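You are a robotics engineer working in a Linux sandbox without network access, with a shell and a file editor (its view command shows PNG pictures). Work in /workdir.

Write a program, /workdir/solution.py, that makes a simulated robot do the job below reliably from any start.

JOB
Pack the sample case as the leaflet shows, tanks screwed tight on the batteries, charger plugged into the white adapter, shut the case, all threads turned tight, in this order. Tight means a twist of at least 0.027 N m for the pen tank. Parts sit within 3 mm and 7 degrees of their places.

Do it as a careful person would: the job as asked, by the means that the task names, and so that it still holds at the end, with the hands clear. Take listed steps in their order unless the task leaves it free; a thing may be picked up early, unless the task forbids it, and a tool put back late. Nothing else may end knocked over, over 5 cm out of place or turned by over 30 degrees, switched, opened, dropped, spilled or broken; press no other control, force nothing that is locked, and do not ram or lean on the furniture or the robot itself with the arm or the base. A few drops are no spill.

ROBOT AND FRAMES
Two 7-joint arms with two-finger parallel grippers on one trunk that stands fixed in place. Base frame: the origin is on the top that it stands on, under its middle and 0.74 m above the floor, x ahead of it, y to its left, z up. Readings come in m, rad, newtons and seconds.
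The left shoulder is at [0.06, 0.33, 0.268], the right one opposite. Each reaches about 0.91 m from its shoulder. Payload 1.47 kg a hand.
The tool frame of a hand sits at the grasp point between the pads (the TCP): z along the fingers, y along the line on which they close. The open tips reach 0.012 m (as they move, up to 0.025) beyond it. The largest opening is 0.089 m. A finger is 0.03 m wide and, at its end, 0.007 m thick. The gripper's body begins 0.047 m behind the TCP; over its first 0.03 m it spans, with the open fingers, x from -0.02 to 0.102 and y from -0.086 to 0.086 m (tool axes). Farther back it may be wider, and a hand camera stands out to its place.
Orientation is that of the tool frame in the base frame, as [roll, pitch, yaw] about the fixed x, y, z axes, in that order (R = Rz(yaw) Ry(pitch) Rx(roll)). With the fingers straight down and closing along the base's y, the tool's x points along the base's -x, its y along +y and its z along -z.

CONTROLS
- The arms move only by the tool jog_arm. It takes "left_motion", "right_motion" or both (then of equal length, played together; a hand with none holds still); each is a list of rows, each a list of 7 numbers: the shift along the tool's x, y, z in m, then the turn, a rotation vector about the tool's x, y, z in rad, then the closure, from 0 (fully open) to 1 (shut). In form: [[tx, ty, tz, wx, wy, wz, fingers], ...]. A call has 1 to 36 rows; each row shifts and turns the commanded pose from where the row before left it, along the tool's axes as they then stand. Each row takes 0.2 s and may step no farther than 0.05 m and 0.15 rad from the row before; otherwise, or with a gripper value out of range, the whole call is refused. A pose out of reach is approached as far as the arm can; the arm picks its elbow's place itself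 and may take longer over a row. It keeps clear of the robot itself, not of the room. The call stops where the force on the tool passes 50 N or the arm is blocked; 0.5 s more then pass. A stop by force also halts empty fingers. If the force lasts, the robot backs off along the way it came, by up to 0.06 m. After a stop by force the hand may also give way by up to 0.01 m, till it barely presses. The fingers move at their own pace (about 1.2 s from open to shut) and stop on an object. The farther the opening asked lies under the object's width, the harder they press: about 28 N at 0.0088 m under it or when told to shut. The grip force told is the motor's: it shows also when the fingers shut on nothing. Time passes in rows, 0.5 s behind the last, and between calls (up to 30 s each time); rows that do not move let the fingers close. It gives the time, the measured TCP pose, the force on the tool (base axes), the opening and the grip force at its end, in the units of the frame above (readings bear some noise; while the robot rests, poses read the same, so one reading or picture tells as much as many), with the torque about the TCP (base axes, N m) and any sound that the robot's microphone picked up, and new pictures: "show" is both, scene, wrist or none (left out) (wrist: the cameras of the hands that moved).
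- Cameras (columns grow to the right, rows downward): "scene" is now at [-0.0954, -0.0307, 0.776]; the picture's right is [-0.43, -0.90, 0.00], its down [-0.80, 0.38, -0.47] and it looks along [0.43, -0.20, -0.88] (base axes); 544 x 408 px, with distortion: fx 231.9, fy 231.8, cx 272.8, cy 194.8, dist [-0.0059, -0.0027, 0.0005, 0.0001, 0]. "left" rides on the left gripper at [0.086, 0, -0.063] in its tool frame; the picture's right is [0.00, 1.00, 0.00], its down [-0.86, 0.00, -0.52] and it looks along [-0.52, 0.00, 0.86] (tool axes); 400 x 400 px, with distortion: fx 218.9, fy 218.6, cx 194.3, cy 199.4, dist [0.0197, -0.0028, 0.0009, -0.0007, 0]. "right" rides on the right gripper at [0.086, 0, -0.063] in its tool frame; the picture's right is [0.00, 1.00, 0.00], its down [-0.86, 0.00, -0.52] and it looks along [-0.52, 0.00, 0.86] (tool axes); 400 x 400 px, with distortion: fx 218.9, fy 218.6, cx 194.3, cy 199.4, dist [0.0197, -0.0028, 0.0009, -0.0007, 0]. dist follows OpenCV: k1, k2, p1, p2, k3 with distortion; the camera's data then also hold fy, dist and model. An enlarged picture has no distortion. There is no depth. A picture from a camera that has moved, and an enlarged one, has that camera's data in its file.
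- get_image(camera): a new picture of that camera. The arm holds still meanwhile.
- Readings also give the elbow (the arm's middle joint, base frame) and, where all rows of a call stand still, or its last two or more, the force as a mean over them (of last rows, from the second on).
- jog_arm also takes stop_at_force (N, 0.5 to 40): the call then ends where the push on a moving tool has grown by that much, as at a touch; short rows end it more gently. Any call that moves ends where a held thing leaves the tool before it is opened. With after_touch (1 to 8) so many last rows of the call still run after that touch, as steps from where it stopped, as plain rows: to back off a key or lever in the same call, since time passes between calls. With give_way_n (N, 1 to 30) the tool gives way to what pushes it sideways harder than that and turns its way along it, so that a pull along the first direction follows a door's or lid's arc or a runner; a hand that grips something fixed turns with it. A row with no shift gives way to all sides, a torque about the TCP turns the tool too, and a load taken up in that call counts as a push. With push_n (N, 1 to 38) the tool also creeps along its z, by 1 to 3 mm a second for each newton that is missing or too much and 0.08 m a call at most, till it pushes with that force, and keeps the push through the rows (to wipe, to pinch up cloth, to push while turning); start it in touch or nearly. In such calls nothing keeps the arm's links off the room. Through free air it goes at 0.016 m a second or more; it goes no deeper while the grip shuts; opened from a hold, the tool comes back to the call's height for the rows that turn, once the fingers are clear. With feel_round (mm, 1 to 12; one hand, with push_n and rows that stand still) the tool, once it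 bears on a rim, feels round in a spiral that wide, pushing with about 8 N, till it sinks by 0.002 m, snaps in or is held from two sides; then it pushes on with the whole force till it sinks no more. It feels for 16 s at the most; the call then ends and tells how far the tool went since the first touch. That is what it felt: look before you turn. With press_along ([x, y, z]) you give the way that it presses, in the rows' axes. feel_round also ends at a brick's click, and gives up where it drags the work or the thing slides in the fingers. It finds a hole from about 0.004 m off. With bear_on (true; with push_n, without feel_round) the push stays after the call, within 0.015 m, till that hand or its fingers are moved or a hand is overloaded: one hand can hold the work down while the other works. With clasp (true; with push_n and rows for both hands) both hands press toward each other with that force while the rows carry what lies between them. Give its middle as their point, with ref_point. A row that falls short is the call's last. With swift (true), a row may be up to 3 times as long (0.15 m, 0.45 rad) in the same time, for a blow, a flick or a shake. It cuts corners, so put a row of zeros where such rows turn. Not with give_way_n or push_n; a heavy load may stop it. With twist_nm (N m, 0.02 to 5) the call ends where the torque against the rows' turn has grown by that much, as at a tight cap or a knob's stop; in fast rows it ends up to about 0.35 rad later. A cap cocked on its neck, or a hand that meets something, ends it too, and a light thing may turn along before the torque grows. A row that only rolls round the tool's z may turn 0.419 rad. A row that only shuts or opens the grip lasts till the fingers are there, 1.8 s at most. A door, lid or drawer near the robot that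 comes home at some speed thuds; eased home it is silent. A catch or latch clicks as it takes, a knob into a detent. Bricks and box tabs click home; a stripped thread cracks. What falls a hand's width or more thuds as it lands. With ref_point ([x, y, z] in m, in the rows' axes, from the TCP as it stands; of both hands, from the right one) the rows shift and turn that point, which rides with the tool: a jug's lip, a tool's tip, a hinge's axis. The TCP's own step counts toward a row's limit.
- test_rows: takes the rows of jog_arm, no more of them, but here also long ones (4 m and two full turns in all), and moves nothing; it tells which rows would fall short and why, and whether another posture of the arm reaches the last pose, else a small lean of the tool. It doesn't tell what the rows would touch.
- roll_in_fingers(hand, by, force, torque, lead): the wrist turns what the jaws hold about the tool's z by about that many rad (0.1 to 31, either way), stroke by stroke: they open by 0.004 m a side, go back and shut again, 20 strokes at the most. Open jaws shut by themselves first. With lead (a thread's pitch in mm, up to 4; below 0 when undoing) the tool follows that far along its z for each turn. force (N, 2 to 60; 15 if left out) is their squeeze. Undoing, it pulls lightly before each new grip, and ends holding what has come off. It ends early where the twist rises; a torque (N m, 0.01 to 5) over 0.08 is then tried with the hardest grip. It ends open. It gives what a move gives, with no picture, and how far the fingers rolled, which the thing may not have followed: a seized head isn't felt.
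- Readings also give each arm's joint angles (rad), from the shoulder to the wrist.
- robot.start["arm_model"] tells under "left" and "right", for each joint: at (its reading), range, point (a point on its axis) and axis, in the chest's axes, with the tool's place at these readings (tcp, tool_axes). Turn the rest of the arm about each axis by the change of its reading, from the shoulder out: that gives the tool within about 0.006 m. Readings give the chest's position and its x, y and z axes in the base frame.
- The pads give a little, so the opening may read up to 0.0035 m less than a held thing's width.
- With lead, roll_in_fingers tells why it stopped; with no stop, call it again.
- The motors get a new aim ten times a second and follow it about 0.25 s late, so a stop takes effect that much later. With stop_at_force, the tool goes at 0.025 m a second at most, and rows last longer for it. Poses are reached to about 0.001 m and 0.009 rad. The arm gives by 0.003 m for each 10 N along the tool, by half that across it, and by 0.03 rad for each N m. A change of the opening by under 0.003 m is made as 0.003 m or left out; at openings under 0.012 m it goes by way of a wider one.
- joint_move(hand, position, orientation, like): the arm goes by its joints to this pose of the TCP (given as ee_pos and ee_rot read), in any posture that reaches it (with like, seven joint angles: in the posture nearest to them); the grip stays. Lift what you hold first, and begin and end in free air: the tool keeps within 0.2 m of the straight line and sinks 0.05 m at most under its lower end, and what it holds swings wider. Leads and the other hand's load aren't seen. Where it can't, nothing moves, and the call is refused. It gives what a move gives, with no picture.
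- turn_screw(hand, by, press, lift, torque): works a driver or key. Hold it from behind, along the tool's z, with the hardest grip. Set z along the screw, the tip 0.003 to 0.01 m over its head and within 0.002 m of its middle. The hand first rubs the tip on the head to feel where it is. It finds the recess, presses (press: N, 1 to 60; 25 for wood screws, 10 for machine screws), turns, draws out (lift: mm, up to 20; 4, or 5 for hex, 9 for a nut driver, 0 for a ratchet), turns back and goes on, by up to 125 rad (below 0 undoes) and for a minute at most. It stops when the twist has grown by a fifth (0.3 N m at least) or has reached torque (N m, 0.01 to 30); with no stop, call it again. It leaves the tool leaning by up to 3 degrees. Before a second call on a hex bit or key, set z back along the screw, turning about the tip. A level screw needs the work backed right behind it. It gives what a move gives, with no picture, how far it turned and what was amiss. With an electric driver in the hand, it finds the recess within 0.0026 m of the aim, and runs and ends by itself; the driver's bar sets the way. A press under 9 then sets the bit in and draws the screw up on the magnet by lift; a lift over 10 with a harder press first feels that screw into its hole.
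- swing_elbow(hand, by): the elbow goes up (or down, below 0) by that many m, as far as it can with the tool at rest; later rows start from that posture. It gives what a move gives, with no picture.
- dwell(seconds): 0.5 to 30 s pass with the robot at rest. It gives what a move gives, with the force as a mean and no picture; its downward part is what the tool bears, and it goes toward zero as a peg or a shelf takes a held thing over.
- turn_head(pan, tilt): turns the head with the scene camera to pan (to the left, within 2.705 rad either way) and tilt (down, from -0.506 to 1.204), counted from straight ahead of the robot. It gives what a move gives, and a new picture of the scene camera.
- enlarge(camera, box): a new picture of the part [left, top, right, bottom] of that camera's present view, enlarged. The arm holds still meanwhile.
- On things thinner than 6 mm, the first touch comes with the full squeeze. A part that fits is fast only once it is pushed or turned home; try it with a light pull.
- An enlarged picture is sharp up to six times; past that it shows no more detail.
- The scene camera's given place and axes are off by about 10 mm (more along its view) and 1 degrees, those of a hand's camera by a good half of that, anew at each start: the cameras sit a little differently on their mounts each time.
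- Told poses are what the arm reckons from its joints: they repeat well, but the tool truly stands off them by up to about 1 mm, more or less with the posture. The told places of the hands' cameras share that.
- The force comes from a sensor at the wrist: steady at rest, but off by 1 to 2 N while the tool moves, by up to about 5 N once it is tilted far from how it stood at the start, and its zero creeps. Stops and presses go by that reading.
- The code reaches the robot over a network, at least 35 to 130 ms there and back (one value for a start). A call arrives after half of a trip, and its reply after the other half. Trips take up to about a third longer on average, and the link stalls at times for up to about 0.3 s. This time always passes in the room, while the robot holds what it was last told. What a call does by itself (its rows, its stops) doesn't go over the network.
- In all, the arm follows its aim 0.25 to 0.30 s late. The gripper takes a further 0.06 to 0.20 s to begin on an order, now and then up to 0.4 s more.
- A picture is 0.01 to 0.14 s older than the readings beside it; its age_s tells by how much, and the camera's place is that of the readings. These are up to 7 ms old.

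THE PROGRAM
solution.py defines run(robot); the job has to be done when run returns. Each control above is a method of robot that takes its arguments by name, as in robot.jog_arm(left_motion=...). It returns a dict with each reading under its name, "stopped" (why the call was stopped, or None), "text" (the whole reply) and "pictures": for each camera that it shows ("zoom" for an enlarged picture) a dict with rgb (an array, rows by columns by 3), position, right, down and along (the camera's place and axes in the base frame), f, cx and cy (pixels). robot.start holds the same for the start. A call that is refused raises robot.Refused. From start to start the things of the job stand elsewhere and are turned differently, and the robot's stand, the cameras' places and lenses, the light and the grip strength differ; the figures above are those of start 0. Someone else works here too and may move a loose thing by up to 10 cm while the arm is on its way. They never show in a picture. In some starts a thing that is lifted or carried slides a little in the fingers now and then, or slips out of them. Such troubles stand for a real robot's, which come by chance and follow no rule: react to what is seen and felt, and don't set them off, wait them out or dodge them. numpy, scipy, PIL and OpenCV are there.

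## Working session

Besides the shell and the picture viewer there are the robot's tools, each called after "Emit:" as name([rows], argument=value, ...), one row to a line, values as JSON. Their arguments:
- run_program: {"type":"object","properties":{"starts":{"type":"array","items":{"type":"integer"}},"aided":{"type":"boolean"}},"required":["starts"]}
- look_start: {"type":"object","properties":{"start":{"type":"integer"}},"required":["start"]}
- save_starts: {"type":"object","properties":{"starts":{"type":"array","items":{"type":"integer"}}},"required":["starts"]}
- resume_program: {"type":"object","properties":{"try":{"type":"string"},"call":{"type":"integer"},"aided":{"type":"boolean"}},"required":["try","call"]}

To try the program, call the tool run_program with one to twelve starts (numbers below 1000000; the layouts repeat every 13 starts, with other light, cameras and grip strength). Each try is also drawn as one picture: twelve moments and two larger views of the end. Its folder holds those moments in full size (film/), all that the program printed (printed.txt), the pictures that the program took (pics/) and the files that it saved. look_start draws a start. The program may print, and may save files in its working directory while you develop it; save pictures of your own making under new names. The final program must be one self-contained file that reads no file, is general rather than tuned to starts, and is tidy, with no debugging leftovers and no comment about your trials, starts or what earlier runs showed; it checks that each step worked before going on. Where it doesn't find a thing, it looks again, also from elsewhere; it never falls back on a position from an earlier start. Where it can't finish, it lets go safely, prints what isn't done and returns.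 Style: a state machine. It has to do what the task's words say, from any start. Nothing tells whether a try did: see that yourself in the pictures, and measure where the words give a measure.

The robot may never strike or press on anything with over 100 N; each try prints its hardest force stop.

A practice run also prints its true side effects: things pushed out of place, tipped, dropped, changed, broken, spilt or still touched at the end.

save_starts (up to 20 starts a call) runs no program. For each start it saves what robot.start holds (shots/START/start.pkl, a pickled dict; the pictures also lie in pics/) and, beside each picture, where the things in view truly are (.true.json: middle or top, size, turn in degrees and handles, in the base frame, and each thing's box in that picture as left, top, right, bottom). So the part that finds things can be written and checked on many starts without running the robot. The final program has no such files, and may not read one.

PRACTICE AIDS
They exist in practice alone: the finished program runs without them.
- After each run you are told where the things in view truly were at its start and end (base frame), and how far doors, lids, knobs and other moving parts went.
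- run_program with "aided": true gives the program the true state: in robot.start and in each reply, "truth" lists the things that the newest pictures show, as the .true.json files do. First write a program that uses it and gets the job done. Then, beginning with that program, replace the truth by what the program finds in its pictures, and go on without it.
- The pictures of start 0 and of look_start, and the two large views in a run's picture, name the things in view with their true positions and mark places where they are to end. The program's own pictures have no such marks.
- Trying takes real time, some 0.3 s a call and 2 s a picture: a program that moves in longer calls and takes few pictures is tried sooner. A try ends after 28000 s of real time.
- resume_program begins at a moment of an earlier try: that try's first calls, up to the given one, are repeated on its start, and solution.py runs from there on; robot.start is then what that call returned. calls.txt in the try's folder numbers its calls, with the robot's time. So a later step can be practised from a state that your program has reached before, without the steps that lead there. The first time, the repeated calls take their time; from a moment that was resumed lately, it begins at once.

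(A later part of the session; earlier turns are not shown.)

```bash
cd /workdir && cat src/h_cell.py src/h_finder.py
```

```text
# ---------------------------------------------------------------- the work cell

LID_LENGTH, LID_THICKNESS = 0.178, 0.022
LID = Shape([("black", 0, ring(125, 11, 0), 178, ring(125, 11, 0))])
# Postures in which a hand waits low over the table, and one in which the empty left arm leaves the most room.
PARKING = {"left": (-0.29, -0.31, 0.53, 2.53, 0.2, 0.9, 0.09), "right": (-0.6, 0.25, -0.33, 1.95, 0.1, 0.96, -0.98)}
OUT_OF_THE_WAY = (1.16, 0.1, -1.05, 1.45, 0.1, 1.6, 0.1)


class Cell:
    """The robot, its hands, and what is known of the case and the parts."""

    def __init__(self, robot):
        self.robot, self.readings, self.sounds = robot, dict(robot.start), []
        self.hands = {side: Hand(self, side) for side in ("left", "right")}
        self.items = make_parts()
        self.case, self.case_known, self.lid_angle, self.racks = None, False, None, {}

    def call(self, control, **arguments):
        try:
            reply = getattr(self.robot, control)(**arguments)
        except self.robot.Refused as refusal:
            raise Refusal(f"{control} was refused: {refusal}") from refusal
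        self.readings.update(reply)
        self.sounds += [reply["heard"]] if "heard" in reply else []
        return reply

    @property
    def parts(self):
        """The items to pack, and the parts that are still to be joined to them."""
        return self.items + [item.mate for item in self.items if item.mate]

    def holder(self, part):
        return next((hand for hand in self.hands.values() if hand.part is part), None)

    def whereabouts(self):
        """The pose of each part whose place is known."""
        resting = {part: self.case @ part.seat if part.packed else part.pose for part in self.parts if part.known}
        return resting | {hand.part: hand.held for hand in self.hands.values() if hand.part}

    def lid(self, angle):
        """The lid's frame: from the hinge, x along it and z out through its top."""
        return self.case @ shift(HINGE_X) @ turn(y=-angle)

    def lid_boxes(self):
        """Boxes round the lid, or round all places where it may stand."""
        if self.case is None:
            return [(shift(0.2, -0.24, 0.1), (0.1, 0.18, 0.112))]
        angles = np.array([72, 81, 90, 99]) * DEG if self.lid_angle is None else [self.lid_angle]
        return [(self.lid(angle) @ shift(0.09, 0, 0.011), (0.093, 0.126, 0.014)) for angle in angles]

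    def lies_behind_lid(self, part):
        stray = not (part.on_rack or part.packed or self.holder(part))
        return stray and box_distance(self.case @ shift(HINGE_X - 0.07), (0.07, 0.16, 0.1), part.centre) < 0

    def floors(self):
        return [TABLE] + ([] if self.case is None else [(self.case @ shift(z=-0.01), (0.09, 0.126, 0.01))])

    def clutter(self, but=None):
        """Balls round the racks and the parts that rest, but for one part and the rack that it lies on."""
        racks = [balls for part, balls in self.racks.items() if not (part is but and part.on_rack)]
        return np.vstack([NO_LOAD] + racks + [part.shape.balls(pose) for part, pose in self.whereabouts().items()
                                              if part is not but and not self.holder(part)])

    def screen(self, but=None, margin=0.8 * MM, depth=np.inf):
        """A function of an eye and points: which sight lines meet a finger, or a held or packed part.

        A part up to the given depth behind a point counts too, as it spoils the contrast there.
        """
        things = [(part.shape, inv(pose)) for part, pose in self.whereabouts().items()
                  if part is not but and (part.packed or self.holder(part))]
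        fingers = [(hand.tool, hand.opening) for hand in self.hands.values()]

        def hidden(eye, points):
            reach = np.linalg.norm(points - eye, axis=1) + depth
            behind = [hidden_by_fingers(tool, opening, eye, points, margin) for tool, opening in fingers]
            behind += [shape.cast(apply(to_shape, eye), apply(to_shape, points), margin)[0] < reach
                       for shape, to_shape in things]
            return np.any(behind, 0)
        return hidden

    def measure_case(self, picture):
        outline = case_outline(self.screen(margin=2 * MM))
        level = shift(*self.case[:2, 3], FOAM_TOP) @ turn(z=heading(self.case[:3, 0]))
        moves, case, share = np.eye(6)[[0, 1, 5]] * [[2 * MM], [2 * MM], [DEG]], level, 0.0
        if len(outline(picture, level)[0]) > 40:
            score = contrast_score(picture, *outline(picture, level), 1.5 * MM)
            start = search(score, lattice(level, moves, (5, 5, 3)), moves)[0][0]
            case, share = fit([(picture, outline)], start, [0.01, 0.01, 0.001, 0.003, 0.003, 0.1], 2 * MM)
        unmoved = self.case_known and np.abs(offset(level, case) / ([2.5 * MM] * 3 + [DEG] * 3)).max() < 1
        self.note("case", share, offset(level, case) * [1e3, 1e3, 1e3, 57, 57, 57])
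        self.case_known = share > (0.55 if unmoved else 0.75)
        if not self.case_known:
            raise Trouble("the case is not where it was")
        self.case = case

    def check_case(self, hand):
        self.measure_case(hand.look(apply(self.case, FOAM_POINTS)))

    def measure_resting(self, part, view):
        pose, merit = locate(part.shape, part.pose, [view], *ON_ITS_LEVEL)
        self.note("resting", part.name, merit, offset(part.pose @ shift(*part.shape.middle), part.alike(pose, part.pose) @ shift(*part.shape.middle)) * [1e3, 1e3, 1e3, 57, 57, 57])
        part.known = merit > FAIR_MERIT
        if part.known:
            part.level_known = np.linalg.norm(apply(pose, part.shape.middle) - part.centre) < 6.5 * MM
            part.pose = part.alike(pose, part.pose)
        if not (part.known and part.level_known):
            raise Trouble(f"the {part.name} is not where it was")

    def view_of(self, hand, part, margin=0.018):
        """A close picture of a resting part, and what hides things in it."""
        return hand.look(part.shape.points(part.pose), margin), self.screen(part)

    def follow_slide(self, picture, holder, outline, axes, spread, counts):
        """The pose of a held part and the share of its outline found; it may have slid by up to counts steps."""
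        views, held = [(picture, outline)], holder.held
        pivot = apply(inv(holder.hold), (0, 0, finger_tip(holder.opening) - 0.008))
        pose, share = fit(views, held, spread, 1.5 * MM, axes, pivot=pivot)
        self.note("   still", share, offset(holder.hold @ shift(*pivot), inv(holder.tool) @ pose @ shift(*pivot)) * [1e3, 1e3, 1e3, 57, 57, 57])
        if share < 0.8 and len(outline(picture, held)[0]) >= 8:
            steps = np.array([1.2 * MM] * 3 + [3 * DEG] * 3)
            leeway = np.maximum(spread, steps * counts / 4)
            score = contrast_score(picture, *outline(picture, held), 0.7 * MM)
            for start in (held, *search_near(score, held, steps, counts, pivot, axes)[0][:2]):
                slid, slid_share = fit(views, start, leeway, 1.5 * MM, axes, held, pivot)
                if slid_share > max(share + 0.12, 0.55):
                    pose, share = slid, slid_share
                    self.note("   slid", slid_share, offset(holder.hold @ shift(*pivot), inv(holder.tool) @ slid @ shift(*pivot)) * [1e3, 1e3, 1e3, 57, 57, 57])
        return pose, share

    def measure_held(self, hand, picture):
        """Find how a part lies in the camera's own hand, across the line of sight. Its cross edges show a slide."""
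        shape, between_pads = hand.part.shape, hand.tool[:3, 1]
        outline = shape_outline(shape, self.screen(hand.part, depth=0), ("cream",))

        def crosswise(picture, pose):
            points, across, brighter = outline(picture, pose)
            keep = np.abs(across @ hand.hold[1, :3]) < 0.75
            return points[keep], across[keep], brighter[keep]

        middle = hand.held @ shift(*shape.middle)
        sight = unit(middle[:3, 3] - picture.eye)
        axes = frame((0, 0, 0), np.cross(between_pads, sight), sight)[:3, :3]
        pose, share = self.follow_slide(picture, hand, crosswise, axes, [MM, 0.1 * MM, MM, 0.001, 0.01, 0.001],
                                        (7, 0, 0, 0, 0, 0))
        pose, whole = fit([(picture, outline)], pose, [0.01 * MM, 0.3 * MM, 0.01 * MM, 0.005, 0.0002, 0.005], MM, axes,
                          pivot=shape.middle)
        slide, swing = offset(middle, pose @ shift(*shape.middle)).reshape(2, 3)
        self.note("held", hand.part.name, share, whole, np.r_[slide @ axes / MM, swing @ axes / DEG])
        if max(share, whole) > 0.45:
            seen = np.r_[slide - (slide @ sight) * sight, (swing @ sight) * sight]
            hand.hold = inv(hand.tool) @ nudge(middle, seen) @ shift(*-shape.middle)

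    def sight(self, picture, holder):
        """The pose of a part in the other hand.

        The two arms do not reckon places quite alike, so only a plain slide between the pads is taken into the hold.
        """
        outline, between_pads = shape_outline(holder.part.shape, self.screen(holder.part), ()), holder.tool[:3, 1]
        pose, share = self.follow_slide(picture, holder, outline, holder.tool[:3, :3], [MM] * 3 + [0.01, 0.02, 0.01],
                                        (7, 0, 7, 0, 4, 0))
        self.note("sight", holder.part.name, share, offset(holder.held, pose) * [1e3, 1e3, 1e3, 57, 57, 57])
        if share < 0.45:
            raise Trouble(f"the {holder.part.name} is not made out from the other hand")
        pose = holder.part.alike(pose, holder.held)
        sideways, change = unit(np.cross(between_pads, pose[:3, 3] - picture.eye)), offset(holder.held, pose)
        slide, swing = change[:3] @ sideways, change[3:] @ between_pads
        if abs(slide) > 2 * MM or abs(swing) > 2 * DEG:
            holder.hold = inv(holder.tool) @ nudge(holder.held, np.r_[slide * sideways, swing * between_pads])
            self.note("   adopted", slide / MM, swing / DEG)
        return pose

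    def check_hold(self, hand):
        self.measure_held(hand, hand.look(hand.part.shape.points(hand.held), 0.012))


# ---------------------------------------------------------------- finding things

# Where a camera looks (x, y), and toward which side it stands back from there (degrees). Four views cover the work.
VIEWS = [(0.29, -0.25, 0), (0.24, -0.55, 0), (0.26, 0.05, 0), (0.28, 0.2, -30), (0.13, -0.25, 150), (0.13, -0.17, 120),
         (0.28, -0.06, 35), (0.28, -0.42, -35), (0.28, -0.7, 30), (0.33, -0.1, -20)]
VIEW_MARGIN = 0.02
# How far ahead both hands work most easily.
EASY_REACH = 0.33
# Roughly the level on which a stray part rests: among the racks, and on the foam or in it.
STRAY_LEVEL, STRAY_LEVEL_IN_CASE = 0.008, 0.021


class Finder:
    """Searches pictures for the case, its lid, the parts and bare table."""

    def __init__(self, cell):
        self.cell, self.table = cell, work_grid(5 * MM, 0.0)
        self.bare = np.zeros(len(self.table), bool)

    def missing(self):
        return [part for part in self.cell.parts if not part.known]

    def lid_hides(self, eye, points):
        ways = points + np.linspace(0, 0.8, 20)[:, None, None] * (eye - points)
        return (box_distance(*self.cell.lid_boxes()[-1], ways) < 0).any(0) & self.cell.case_known

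    def look_at(self, point, distances, toward, slants, swings=(0, -20, 20)):
        """Bring a camera to look at a point; that of an empty hand rather than a full one, else that of the nearer."""
        nearer = "left" if point[1] > -0.08 else "right"
        for hand in sorted(self.cell.hands.values(), key=lambda hand: (hand.part is not None, hand.side != nearer)):
            tools = [hand.viewing(point, distance, toward + swing * DEG, slant * DEG)
                     for distance in distances for slant in slants for swing in swings]
            choices = [[tool] for tool in tools if not self.lid_hides((tool @ hand.mount)[:3, 3], np.array([point]))[0]]
            planner = hand.planner(FULL_OPENING, other_parked=True)
            if any(planner.postures(poses, VIEW_MARGIN) for poses in choices):
                hand.other.park()
                if hand.part is None:
                    hand.open_to(FULL_OPENING)
                hand.reach(choices, VIEW_MARGIN)
                return hand
        raise NoWay("no camera gets to the place")

    def visit(self, x, y, toward):
        """An overview and what hides things in it. The case is sought in it at once if its place is not known."""
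        picture = self.look_at((x, y, RACK_HEIGHT), (0.31, 0.35), toward * DEG, (30, 40)).overview()
        if not self.cell.case_known:
            self.find_case(picture)
        hidden = self.cell.screen(margin=2 * MM)
        self.note_bare(picture, hidden)
        return picture, hidden

    def find_case(self, picture):
        cell, before = self.cell, self.cell.case
        places = work_grid(5 * MM, FOAM_TOP)
        tones = picture.sample(picture.tones, picture.pixels(places)[None])[0]
        greyish = (np.abs(np.diff(tones)).max(1) < 0.1) & (np.abs(tones.mean(1)) < 0.7)
        places = places[greyish & picture.shows(picture.pixels(places))]
        if not len(places):
            return
        score = contrast_score(picture, FOAM_POINTS[::7], FOAM_ACROSS[::7], FOAM_BRIGHTER[::7], 4 * MM)
        moves = np.eye(6)[[0, 1, 5]] * [[3 * MM], [3 * MM], [2 * DEG]]
        poses = spread_out(places, [turn(z=yaw * DEG) for yaw in range(-72, 73, 4)])
        cell.case = search(score, poses, moves, 20)[0][0]
        try:
            cell.measure_case(picture)
            if before is None:
                self.read_tags(picture)
            cell.lid_angle = None
        except Trouble:
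            cell.case, cell.case_known = before, False

    def read_tags(self, picture):
        """Give each bottle and pen the pocket that bears its colour; the last of a kind gets the one that is left."""
        def agreement(colour, x, y):
            spots = apply(self.cell.case, np.array([(x + dx, y + dy, 0) for dx in (-2, 0, 2) for dy in (-1, 1)]) * MM)
            return picture.sample(picture.likeness(colour), picture.pixels(spots)[None]).mean()

        def agreements(rows):
            return sorted(agreement(colour, BOTTLE_TAG_X, y) for colour, y in zip(BOTTLE_COLOURS, rows))

        bottle_rows = max(itertools.permutations(BOTTLE_ROWS), key=lambda rows: sum(agreements(rows)))
        pen_rows = sorted(PEN_ROWS, key=lambda x: agreement("purple", x, PEN_TAG_Y))
        self.cell.note("tags", np.array(agreements(bottle_rows)), np.array([agreement("purple", x, PEN_TAG_Y) for x in pen_rows]), bottle_rows, pen_rows)
        if agreements(bottle_rows)[1] < 0.1:
            raise Trouble("the tags cannot be read")
        seats = {f"{colour} bottle": placed_at(-8.5, y, -0.2, 180) for colour, y in zip(BOTTLE_COLOURS, bottle_rows)}
        seats |= {f"{colour} battery": placed_at(x, -31, -0.75, 90) for colour, x in zip(PEN_COLOURS, pen_rows)}
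        for item in self.cell.items:
            item.seat = seats.get(item.name, item.seat)

    def find_lid(self):
        """Measure how far the lid stands open, from the outline of its free end."""
        cell, angles = self.cell, np.arange(-2, 112) * DEG

        def agreement(angle):
            pose = cell.lid(angle) @ shift(z=LID_THICKNESS / 2)
            points, across, colours = LID.outline(apply(inv(pose), picture.eye), 5 * MM)
            seen = (points[:, 0] > LID_LENGTH / 3) & ~picture.conceals(apply(pose, points), hidden)
            brighter = np.where(colours[1] == "outside", 1, -1)
            score = contrast_score(picture, points[seen], across[seen], brighter[seen], 2 * MM)
            return score(pose[None])[0] if seen.sum() > 30 else 0.0

        for swing in (0, 25, -25):
            toward = heading(cell.case[:3, 0]) + swing * DEG
            hand = self.look_at(apply(cell.lid(75 * DEG), (0.12, 0, 0)), (0.28, 0.33), toward, (25, 35))
            picture, hidden = hand.look(), cell.screen(margin=2 * MM)
            scores = [agreement(angle) for angle in angles]
            cell.note("lid at", angles[np.argmax(scores)] / DEG, max(scores))
            if max(scores) > 0.35:
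                cell.lid_angle = angles[np.argmax(scores)]
                return
        cell.case_known = False
        raise Trouble("the lid is not made out")

    def note_bare(self, picture, hidden):
        """The table is bare where it looks smooth and has its usual tint, which is yellower than the boards."""
        pixels = picture.pixels(self.table)[None]
        sharp, soft = (picture.sample(cv2.GaussianBlur(picture.tones, (0, 0), blur), pixels)[0] for blur in (2, 5))
        likely = (np.abs(sharp - soft).max(1) < 0.035) & (sharp[:, 0] - sharp[:, 2] > 0.15)
        likely &= ~picture.conceals(self.table, hidden) & (self.table[:, 0] < WORK_AREA[1, 0] + 0.03)
        if likely.any():
            tints = np.diff(sharp)
            self.bare |= likely & (np.abs(tints - np.median(tints[likely], 0)).max(1) < 0.08)

    def resting_places(self, part, stance, near, yaws=range(0, 360, 45), count=10):
        """Poses in a stance on bare table, at a few spots well apart; first those that are near and in easy reach."""
        borders, clutter = cKDTree(self.table[~self.bare, :2]), self.cell.clutter(part)

        def roomy(points):
            return np.minimum(borders.query(points[:, :2])[0], ball_distance(clutter, points)) > 0.032

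        inside = ((self.table[:, :2] > WORK_AREA[0]) & (self.table[:, :2] < WORK_AREA[1])).all(1)
        spots = self.table[inside & roomy(self.table)]
        spots = spots[np.argsort(np.linalg.norm(spots[:, :2] - near[:2], axis=1) + np.abs(spots[:, 0] - EASY_REACH))]
        while len(spots) and count:
            poses = [shift(*spots[0]) @ turn(z=yaw * DEG) @ part.shape.resting(stance) for yaw in yaws]
            poses = [pose for pose in poses if roomy(part.shape.balls(pose)[:, :3]).all()]
            yield from poses
            spots = spots[np.linalg.norm(spots - spots[0], axis=1) > (0.06 if poses else 0.01)]
            count -= bool(poses)

    def find_parts(self, views, least_merit, on_racks=False):
        """Look for all that is missing; the parts with strong colours first, as they rule places out for the others."""
        for part in sorted(self.missing(), key=lambda part: (part.colour in SHADES, -part.shape.size[0])):
            stances = [raised(part.stances()[0], part.height) @ shift(*-part.shape.middle)]
            if not on_racks:
                part.shape = COIL if part.shape is RACKED_COIL else part.shape
                stances = [part.shape.resting(stance) for stance in part.stances()]
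            found = [candidate for view in views for stance in stances
                     for hunch in self.hunches(*view, part, stance, on_racks)
                     for candidate in self.examine([view], part, hunch, ON_ITS_LEVEL)]
            self.cell.note("find", part.name, np.array(sorted([f[0] for f in found])[::-1][:5]))
            merit, pose = likeliest(part, found)
            if merit > least_merit:
                part.pose, part.known, part.level_known, part.on_rack = pose, True, on_racks, on_racks
                if on_racks:
                    self.cell.racks[part] = part.rack()

    def vacant(self, places):
        """Which places are not taken up by a part that is known."""
        return np.all([np.ones(len(places), bool)] + [part.shape.distance(pose, places) > 4 * MM
                                                      for part, pose in self.cell.whereabouts().items()], 0)

    def open_places(self, picture, hidden, height, on_racks):
        """Vacant points at a height over the ground's rough level, shown by the picture and not behind the lid."""
        cell, places = self.cell, work_grid(3 * MM, height + (0 if on_racks else STRAY_LEVEL))
        places = places[picture.shows(picture.pixels(places), 8)]
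        free = ~hidden(picture.eye, places)
        if cell.case_known:
            in_case = box_distance(cell.case, (0.09, 0.126, 0.05), places) < 0
            places[in_case, 2] += STRAY_LEVEL_IN_CASE - STRAY_LEVEL
            free &= ~(in_case & on_racks) & ~self.lid_hides(picture.eye, places)
        return places[free & self.vacant(places)]

    def hunches(self, picture, hidden, part, stance, on_racks, count=4):
        """The poses, well apart, at which the colours of a part in this stance roughly agree with the picture."""
        middle = apply(stance, part.shape.middle)
        places = self.open_places(picture, hidden, middle[2], on_racks)
        if not len(places):
            return
        likeness = picture.likeness(part.colour).astype(np.float32)
        blobs = cv2.GaussianBlur(likeness, (0, 0), 4) - cv2.GaussianBlur(likeness, (0, 0), 25)
        pixels = picture.pixels(places + 0.007 * UP).astype(int).clip(0, picture.size - 1)
        places = places[np.argsort(-blobs[pixels[:, 1], pixels[:, 0]])[:1500]]
        yaws = [0] if part.is_round and on_end(stance) else range(0, 360, 12)
        poses = spread_out(places - middle, [turn(z=yaw * DEG) @ stance for yaw in yaws])
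        score = colour_score(colour_clues(picture, part.shape, apply(inv(stance), 0.3 * UP), 2.5 * MM))
        values, middles = in_batches(score, poses), apply(poses, part.shape.middle)
        for _ in range(count):
            best = values.argmax()
            if values[best] < 0.25:
                return
            yield poses[best]
            values[np.linalg.norm(middles - middles[best], axis=1) < 0.02] = 0

    def examine(self, views, part, hunch, freedom):
        """A hunch made exact, with either end ahead: its merit, how plainly its marks show, and its pose."""
        for start in (hunch,) if on_end(hunch) and len(views) == 1 else (hunch, part.reversed(hunch)):
            pose, merit = locate(part.shape, start, views, *freedom)
            middle = apply(pose, part.shape.middle)
            if len(views) == 1:
                concealed = views[0][0].conceals(part.shape.points(pose), views[0][1]).mean()
                doubts = sum(np.linalg.norm(spot - middle) < 0.035 for spot in part.doubts)
                merit = merit * min(1.2 - concealed, 1) * 0.5 ** doubts
            if self.vacant(middle[None])[0]:
                marked = sum(mark_contrast([picture for picture, _ in views], mark, pose) for mark in part.marks)
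                yield merit, marked, part.alike(pose, start)

    def pinpoint(self, part):
        """Two close views, one slanting and one steep, tell how a stray part lies; else the spot is doubted."""
        swings, views = (0, -45, 45, -90, 90, -135, 135), []
        part.doubts.append(part.centre)
        try:
            for slants in ((40, 32), (3, 10, 18)):
                hand = self.look_at(part.centre, (0.18, 0.24, 0.32), 0.0, slants, swings)
                views.append(self.cell.view_of(hand, part, 0.03))
        finally:
            part.known = False
        found = [candidate for hunch in self.deep_hunches(views, part)
                 for candidate in self.examine(views, part, hunch, ANYHOW)]
        merit, pose = likeliest(part, found)
        self.cell.note("pinpoint", np.array(sorted([f[0] for f in found])[::-1][:4]), merit, *([] if pose is None else [apply(pose, part.shape.middle) / MM, pose[:3, 0]]))
        if merit < (FAIR_MERIT + GOOD_MERIT) / 2:
            raise Trouble(f"the {part.name} is not made out where it seemed to be")
        part.pose, part.known, part.level_known, part.on_rack = pose, True, True, False
        part.doubts.pop()

    def deep_hunches(self, views, part, count=4):
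        """The part's rough pose, and the best hunches of any leaning in the last view, at depths that suit all."""
        (picture, hidden), shape, ranked = views[-1], part.shape, []
        rolls = (0,) if part.is_round else (0, 45, 90, 135)
        leanings = [turn(y=pitch * DEG) @ turn(x=roll * DEG) for pitch in (0, 25, -25, 55, -55) for roll in rolls]
        for leaning in leanings + [UPRIGHT, inv(UPRIGHT)]:
            for hunch in self.hunches(picture, hidden, part, shape.resting(leaning), False, 2):
                sight = apply(hunch, shape.middle) - picture.eye
                poses = spread_out(np.outer(np.arange(-18, 25, 3) * MM, sight / sight[2]), [hunch])
                values = colour_score(clues_near(shape, hunch, views, 2.5 * MM))(poses)
                ranked.append((values.max(), poses[values.argmax()]))
        return [part.pose] + [pose for _, pose in sorted(ranked, key=lambda entry: -entry[0])[:count]]


def likeliest(part, candidates):
    """The merit and pose of the best candidate; the part's marks have a say in which way round it lies."""
    if not candidates:
        return 0.0, None
    ranked = sorted(candidates, key=lambda candidate: -candidate[0])
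    best, ends = ranked[0][2], {}
    for merit, marked, pose in ranked:
        alignment = pose[:3, 0] @ best[:3, 0]
        if abs(alignment) > 0.8 and np.linalg.norm(apply(pose - best, part.shape.middle)) < 0.01:
            ends.setdefault(alignment > 0, (merit + 0.5 * marked, merit, pose))
    return max(ends.values(), key=lambda end: end[0])[1:]


def mark_contrast(pictures, mark, pose):
    """How plainly a part's mark shows, from 0 to 1. One that faces away, or is on a standing side, tells nothing."""
    spot, facing, step, breadth, plain = map(np.array, mark)
    ways = 0.3 * step, breadth / 2 * unit(np.cross(facing, step))
    cross, contrasts = spot + np.vstack([np.outer(np.linspace(-1, 1, 9), way) for way in ways]), []
    for picture in pictures:
        if angle_between(facing, apply(inv(pose), picture.eye) - spot) < 78 * DEG and not (on_end(pose) and facing[2]):
            pixels = picture.pixels(apply(pose, [cross, cross - step, cross + step]))
            middle, *sides = picture.sample(picture.tones, pixels).mean(2)
            contrasts.append(np.percentile(np.abs(np.clip(middle, np.min(sides, 0), np.max(sides, 0)) - middle), 85))
    return min(max(contrasts) / plain, 1) if contrasts else 0.35
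```

```bash
cd /workdir && cat src/i_handling.py src/m_machine.py
```

```text
# ---------------------------------------------------------------- picking and placing

LIFT = 0.05
PLAY = 0.004
LEAST_EFFORT, GOOD_COST, FAIR_COST = 0.3, 4.0, 8.0


def effort(hand, grip, pose, load=NO_LOAD):
    """How awkward it is for a hand to come down with a grip on a part at this pose; infinite where it cannot."""
    tool, planner = pose @ grip.pose, hand.planner(grip.width + 2 * PLAY, load, other_parked=True)
    found = planner.postures([raised(tool, LIFT), tool], CHOICE_MARGIN)
    return found[0][0] if found else np.inf


def from_above(tool):
    return tool[2, 2] < -np.cos(66 * DEG)


def squeeze(cell, part, tool, width):
    """How far the fingers would cut into other things as they shut on a part."""
    clutter, fingers = cell.clutter(part), finger_balls(width + 2 * PLAY)
    centres, rounding = apply(tool, fingers[:, :3]), 3 * MM
    plates = [tool @ shift(0, side * (width / 2 + 0.0055), finger_tip(width) - 0.015) for side in (1, -1)]
    gaps = [box_distance(plate, np.array([0.016, 0.0055, 0.015]) - rounding, clutter[:, :3]) - rounding - clutter[:, 3]
            for plate in plates]
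    gaps += [box_distance(*box, centres) - fingers[:, 3] for box in cell.floors()]
    return -np.concatenate(gaps).min(initial=0)


def taking_effort(hand, part, grip, pose):
    """The effort to take a part; it is greater where the fingers find little room or have failed before."""
    tool = pose @ grip.pose
    if not from_above(tool):
        return np.inf
    failures = sum(close_by(tool, failure, 0.012, 15 * DEG) for failure in part.failures)
    return effort(hand, grip, pose) + (squeeze(hand.cell, part, tool, grip.width) / (1.5 * MM)) ** 2 + 4 * failures


def bringing_effort(hand, part, grip, goals):
    load = part.shape.balls(inv(grip.pose))
    return sum(effort(hand, grip, goal, load) for goal in goals)


def choose_grip(hands, part, pose, goals):
    """The cost, hand, grip and pose of the best way to take a part and bring it to each of the goals.

    A part that looks the same when it is rolled may be taken as if it were.
    """
    best = np.inf, None, None, None
    rolls = (0, 45, -45, 90, -90, 135, -135, 180) if part.stands else (0,) if part.is_round else (0, 180)
    for grip, hand in itertools.product(part.grips, hands):
        cost = grip.drawback + 0.5 * hands.index(hand)
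        if cost + LEAST_EFFORT < best[0]:
            cost += bringing_effort(hand, part, grip, goals)
        for roll in rolls:
            rolled, total = pose @ turn(x=roll * DEG), cost + 1.5 * abs(roll) * DEG * part.stands
            if total + LEAST_EFFORT < best[0]:
                total += taking_effort(hand, part, grip, rolled)
                best = min(best, (total, hand, grip, rolled), key=lambda option: option[0])
    return best


def choose_detour(finder, hands, part, takers, goals):
    """The hand, grip, pose and resting place that bring a part nearer to where a taker has a fitting grip on it."""
    def next_cost(rest):
        if part.uprightness(rest) == 1:
            return choose_grip(takers, part, rest, goals)[0]
        return min((2 * taking_effort(hand, part, grip, rest) for grip, stance in part.spare_grips(rest)
                    for hand in hands if part.uprightness(stance) > part.uprightness(rest)), default=np.inf)

    poses = [part.pose] + [part.pose @ turn(x=45 * DEG)] * bool(part.stands and on_end(part.pose))
    options = [(grip.drawback + 2 * (grip.width > 0.05) + taking_effort(hand, part, grip, pose)
                - 3 * part.uprightness(stance), hand, grip, pose, stance)
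               for pose in poses for grip, stance in part.spare_grips(pose) for hand in hands]
    options = sorted((option for option in options if np.isfinite(option[0])), key=lambda option: option[0])
    for (_, hand, grip, pose, stance), limit in itertools.product(options[:12], (GOOD_COST, FAIR_COST)):
        for rest in finder.resting_places(part, stance, part.centre):
            if bringing_effort(hand, part, grip, [rest]) < limit / 2 and next_cost(rest) < limit:
                return hand, grip, pose, rest
    return None


def pick(cell, hand, part, grip, set_down=None):
    hand.other.park()
    hand.open_to(grip.width + 2 * PLAY)
    part.failures.append(part.pose @ grip.pose)
    hand.reach([[raised(part.pose @ grip.pose, LIFT), part.pose @ grip.pose]], load=NO_LOAD)
    cell.measure_resting(part, cell.view_of(hand, part))
    tool = part.pose @ grip.pose
    hand.move(raised(tool, 0.025))
    hand.settle(raised(tool, 0.02), (0, 0, 0.02), 0.6 * MM)
    part.level_known = False
    if hand.move(raised(hand.aim, -0.02), 0.025, stop_at_force=6):
        if hand.tool[2, 3] - tool[2, 3] > 3 * MM:
            raise Trouble(f"the {hand.side} hand met something on its way to the {part.name}")
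        hand.move(raised(hand.aim, MM))
    hand.grasp(part, part.pose, grip.width)
    part.level_known, hand.set_down = True, set_down
    part.failures.pop()
    lift(hand)


def lift(hand):
    hand.move(raised(hand.aim, LIFT), 0.05)
    hand.entry = hand.aim


def put_down(cell, hand, goals):
    """Lower the held part at the first of the poses that can be reached, until it rests there."""
    part, tools = hand.part, (goal @ inv(hand.hold) for goal in goals)
    hand.other.park()
    goal = hand.reach([raised(tool, LIFT), tool] for tool in tools if from_above(tool))[1] @ hand.hold
    cell.check_hold(hand)
    tool = goal @ inv(hand.hold)
    hand.creep(raised(tool, 0.012), "the table")
    if not hand.move(raised(tool, -0.008), 0.006, stop_at_force=3):
        raise Trouble(f"the {part.name} found no rest")
    hand.release(PLAY)
    part.pose, part.level_known = goal, True
    part.known = part.shape.size[0] < 0.05 or not on_end(goal)
    lift(hand)


def finger_depth(cell, hand, tool):
    """How deep the finger tips would be in the foam at this pose, where it has no opening for them."""
    corners = [(x, side * (hand.opening / 2 + 0.0035), finger_tip(hand.opening) - 0.004)
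               for x in (-0.012, 0.012) for side in (-1, 1)]
    corners = apply(inv(cell.case) @ tool, corners)
    return np.max(0.004 - corners[in_pockets(corners) == 0, 2], initial=0)


def place(cell, hand):
    """Lower the held part into its pocket; where it bears on the rim, try a little to the sides."""
    part = hand.part
    hand.other.park()
    tool = cell.case @ part.seat @ inv(hand.hold)
    hand.reach([[raised(tool, LIFT), tool]])
    depth = FOAM_TOP - part.shape.points(cell.case @ part.seat)[:, 2].min()
    cell.check_case(hand)
    seat = cell.case @ part.seat
    for height in (depth + 0.012, depth + 0.003):
        cell.check_hold(hand)
        hand.creep(raised(seat @ inv(hand.hold), height), "the case")
    tool, middle = seat @ inv(hand.hold), apply(hand.hold, part.shape.middle)
    ahead = unit(seat[:3, 2 if part.stands else 0] * (1, 1, 0))
    for forth, aside in ((0, 0), (1, 0), (-1, 0), (0, 1), (0, -1), (2, 0), (-2, 0)):
        hand.settle(shift(*0.8 * MM * (forth * ahead + aside * np.cross(UP, ahead))) @ raised(tool, height), middle)
        hand.move(raised(hand.aim, -height - MM), 0.008, stop_at_force=4)
        short = (apply(hand.tool, middle) - apply(tool, middle))[2]
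        cell.note("seat", part.name, (apply(hand.tool, middle) - apply(tool, middle)) @ cell.case[:3, :3] / MM, hand.read("wrist_force"), "fd", finger_depth(cell, hand, tool) / MM)
        if short < max(0.55 * depth, min(finger_depth(cell, hand, tool) + MM, depth - 3 * MM)):
            hand.release(2.5 * MM)
            part.packed = True
            lift(hand)
            hand.open_to(hand.opening + 0.035)
            return check_seat(cell, hand.look(part.shape.points(seat), 0.012), part)
    raise Trouble(f"the {part.name} does not go into its pocket")


def check_seat(cell, picture, part):
    """Make sure that a part lies in its pocket; if it does not, it counts as still to be found and packed."""
    seat, screen = cell.case @ part.seat, cell.screen(part)

    def hidden(eye, points):
        return screen(eye, points) | (points[:, 2] < seat[2, 3] - part.seat[2, 3] - 1.5 * MM)

    pose, share = fit([(picture, shape_outline(part.shape, hidden))], seat,
                      [2 * MM, 2 * MM, 0.05 * MM, 0.002, 0.002, 0.04], 2 * MM, pivot=part.shape.middle)
    error = offset(seat @ shift(*part.shape.middle), pose @ shift(*part.shape.middle))
    cell.note("seated", part.name, 0, share, error[:3] @ cell.case[:3, :3] / MM, error[3:] @ cell.case[:3, :3] / DEG)
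    if share < 0.3 or np.linalg.norm(error[:3]) > 4 * MM or angle_between(pose[:3, 0], seat[:3, 0]) > 7 * DEG:
        part.packed = part.known = False
        raise Trouble(f"the {part.name} does not lie in its pocket")


# ---------------------------------------------------------------- the state machine

TRIES_PER_ITEM, STEPS_PER_ITEM = 12, 120
# Besides a failed step, a picture that gives the arithmetic nothing to work on.
MISHAPS = Trouble, ValueError, IndexError, cv2.error


class State(Enum):
    SET_UP = auto()
    SURVEY = auto()
    PLAN = auto()
    SEARCH = auto()
    FIND_LID = auto()
    OPEN_LID = auto()
    LOWER_LID = auto()
    PINPOINT = auto()
    PICK = auto()
    PUT_DOWN = auto()
    HAND_OVER = auto()
    START_THREAD = auto()
    TIGHTEN = auto()
    STAND_UP = auto()
    PLUG_IN = auto()
    PLACE = auto()
    INSPECT = auto()
    SHUT = auto()
    RECOVER = auto()
    FINISH = auto()


class Packer:
    """Each state is the method of its name and gives the next state. PLAN reads the next step from what is known.

    item is the thing that is next in the leaflet's order, and part the one that is being handled for it.
    """

    def __init__(self, robot):
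        self.cell = Cell(robot)
        self.finder, self.pens = Finder(self.cell), PenShop(self.cell)
        self.hands = self.left, self.right = self.cell.hands["left"], self.cell.hands["right"]
        self.calibrated, self.surveyed, self.inspected, self.is_shut = set(), False, False, False
        self.item = self.part = None
        self.stands, self.steps, self.troubles = [], [], []

    def run(self):
        state = State.SET_UP
        while state is not State.FINISH:
            step = self.item, state
            self.steps.append(step)
            try:
                state = getattr(self, state.name.lower())()
            except MISHAPS as trouble:
                print(f"{state.name}: {trouble}")
                self.troubles.append(step)
                state = State.RECOVER
            tries, steps = (sum(item is self.item for item, _ in record) for record in (self.troubles, self.steps))
            if tries >= TRIES_PER_ITEM or steps >= STEPS_PER_ITEM:
                state = State.FINISH
        self.finish()

    def set_up(self):
        for hand in (self.right, self.left):
            if hand not in self.calibrated:
                hand.park(np.add(PARKING[hand.side], (0, 0, 0, 0, 0, 0, 0.4 * len(self.troubles) % 1.5)))
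                hand.calibrate()
                self.calibrated.add(hand)
        return State.SURVEY

    def survey(self):
        self.finder.find_parts([self.finder.visit(*view) for view in VIEWS[:4]], GOOD_MERIT, on_racks=True)
        self.surveyed = True
        return State.PLAN

    def plan(self):
        cell = self.cell
        if not self.surveyed:
            return State.SET_UP
        self.item = item = next((item for item in cell.items if not item.packed), None)
        if not cell.case_known or self.finder.missing():
            return State.SEARCH
        if cell.lid_angle is None:
            return State.FIND_LID
        wanted_low, is_low = any(map(cell.lies_behind_lid, cell.parts)), cell.lid_angle < ROOMY_LID
        lid_move = State.LOWER_LID if wanted_low else State.OPEN_LID
        hands_free = not any(hand.part for hand in self.hands)
        if item and wanted_low != is_low and hands_free and self.steps.count((item, lid_move)) < 3:
            return lid_move
        if not all(part.level_known for part in cell.parts):
            return State.PINPOINT
        if any(hand.part and hand.set_down is not None for hand in self.hands):
            return State.PUT_DOWN
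        if item is None:
            return State.SHUT if self.inspected else State.INSPECT
        mate = item.mate
        mate_waits = mate and not (self.left.part is mate if mate.is_round else self.stands_ready(mate))
        self.part = part = mate if mate_waits else item
        if not cell.holder(part):
            return State.PICK
        if mate_waits:
            return State.HAND_OVER if mate.is_round else State.STAND_UP
        if mate:
            return State.START_THREAD if mate.is_round else State.PLUG_IN
        return State.TIGHTEN if item.loose else State.PLACE

    def search(self):
        """Look round, first where the missing thing was. A faint find is followed up early, unless one was false."""
        cell, finder = self.cell, self.finder
        lost = [None if cell.case_known else cell.case] + [part.pose for part in finder.missing()]
        hints = [pose[:2, 3] for pose in lost if pose is not None]
        views, misled = [], any(part.doubts for part in finder.missing())
        for view in sorted(VIEWS, key=lambda view: np.linalg.norm(hints[0] - view[:2])) if hints else VIEWS[::-1]:
            with suppress(NoWay):
                views.append(finder.visit(*view))
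                finder.find_parts(views[-1:], GOOD_MERIT)
                if len(views) == 3 and not misled:
                    finder.find_parts(views, FAIR_MERIT)
            if cell.case_known and not finder.missing():
                return State.PLAN
        finder.find_parts(views, SLIGHT_MERIT)
        if names := [part.name for part in finder.missing()] + ([] if cell.case_known else ["case"]):
            raise Trouble("not found: " + ", ".join(names))
        return State.PLAN

    def find_lid(self):
        """Measure the lid's angle. While the case can be looked into, it is inspected anew before it is shut."""
        self.finder.find_lid()
        self.inspected &= self.cell.lid_angle < 65 * DEG
        return State.PLAN

    def open_lid(self):
        open_lid(self.cell)
        return State.PLAN

    def lower_lid(self):
        lower_lid(self.cell)
        return State.PLAN

    def pinpoint(self):
        """Find how a stray part lies; it may have fallen right into its pocket."""
        part = next(part for part in self.cell.parts if not part.level_known)
        self.finder.pinpoint(part)
        if part in self.cell.items and not (part.mate or part.loose):
            seat = part.alike(self.cell.case @ part.seat, part.pose)
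            part.packed = any(close_by(part.pose @ turn(x=roll), seat, 2.5 * MM, 4 * DEG) for roll in (0, np.pi))
        return State.PLAN

    def stands_ready(self, adapter):
        return not self.cell.holder(adapter) and any(close_by(adapter.pose @ turn(x=roll), stand, 0.02, 20 * DEG)
                                                     for stand in self.stands for roll in (0, np.pi))

    def errand(self):
        """Which hands may take the present part, the likelier first, and where they then have to bring it."""
        item, part = self.item, self.part
        hands = [self.left, self.right] if part.centre[1] > -0.25 else [self.right, self.left]
        seat = self.cell.case @ item.seat
        if item.loose or item.mate and item.is_round:
            return [self.right], [MEETINGS[0], seat] if part is item else [MEETINGS[0]]
        if part is not item:
            self.stands = list(itertools.islice(standing_places(self.finder, item), 4))
            return hands, self.stands[:1]
        return hands, [item.mate.pose, seat] if item.mate else [seat]

    def pick(self):
        """Take the part with a grip that serves its errand; if there is none, take it to put it down where there is."""
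        part, (takers, goals) = self.part, self.errand()
        free = [hand for hand in self.hands if hand.part is None]
        cost, hand, grip, pose = choose_grip([hand for hand in takers if hand in free], part, part.pose, goals)
        self.cell.note("pick", part.name, hand and hand.side, grip and part.grips.index(grip), cost)
        if cost > FAIR_COST and any(taker.part for taker in takers):
            for taker in takers:
                taker.set_down = []
        elif cost > FAIR_COST and (detour := choose_detour(self.finder, free, part, takers, goals)):
            hand, grip, part.pose, rest = detour
            self.cell.note("detour", hand.side, grip.width, rest[:3, 3], rest[:3, 0])
            pick(self.cell, hand, part, grip, set_down=[rest])
        elif hand:
            part.pose = pose
            pick(self.cell, hand, part, grip)
        else:
            part.level_known = False
            raise Trouble(f"no grip suits the {part.name}")
        return State.PLAN

    def empty(self, hand):
        """Put the held part down: at a preferred pose, else on bare table nearby, as upright as the grip allows."""
        part, preferred, hand.set_down = hand.part, hand.set_down or [], []
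        stances = [turn(x=quarter * 90 * DEG) for quarter in range(4)] + [UPRIGHT, inv(UPRIGHT)]
        anywhere = (rest for stance in sorted(stances, key=lambda stance: -part.uprightness(stance))
                    if from_above(stance @ inv(hand.hold))
                    for rest in self.finder.resting_places(part, stance, hand.held[:3, 3]))
        put_down(self.cell, hand, itertools.chain(preferred, anywhere))

    def put_down(self):
        self.empty(next(hand for hand in self.hands if hand.part and hand.set_down is not None))
        return State.PLAN

    def hand_over(self):
        self.pens.hand_over()
        return State.PLAN

    def start_thread(self):
        self.pens.start_thread()
        return State.PLAN

    def tighten(self):
        self.pens.tighten()
        return State.PLAN

    def stand_up(self):
        put_down(self.cell, self.cell.holder(self.part), self.stands)
        return State.PLAN

    def plug_in(self):
        plug_in(self.cell, self.cell.holder(self.part))
        return State.PLAN

    def place(self):
        place(self.cell, self.cell.holder(self.part))
        return State.PLAN

    def inspect(self):
        cell = self.cell
        picture = self.finder.look_at(cell.case[:3, 3], (0.2, 0.25), heading(cell.case[:3, 0]), (15, 25, 35)).overview()
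        cell.measure_case(picture)
        for item in cell.items:
            check_seat(cell, picture, item)
        cell.sounds.clear()
        self.inspected = True
        return State.PLAN

    def shut(self):
        shut_lid(self.cell)
        self.is_shut = True
        return State.FINISH

    def recover(self):
        """Back the hands out of what they were doing. A step that fails time and again is begun with a new grip."""
        again = self.troubles.count(self.troubles[-1]) % 2 == 0
        for hand in self.hands:
            hand.back_out()
            if again and hand.set_down is None and not (hand is self.left and hand.part and hand.part.shape is TANK):
                hand.set_down = []
        return State.PLAN

    def finish(self):
        for step, hand in itertools.product((Hand.back_out, self.let_go, Hand.park), self.hands):
            try:
                step(hand)
            except MISHAPS as trouble:
                print(f"FINISH: {trouble}")
        undone = [f"the {item.name} is not packed" for item in self.cell.items if not item.packed]
        undone += [] if self.is_shut else ["the case is not shut"]
        print("Not done: " + "; ".join(undone) if undone else "The case is packed and shut.")

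    def let_go(self, hand):
        if hand.part:
            self.empty(hand)


def run(robot):
    Packer(robot).run()
```

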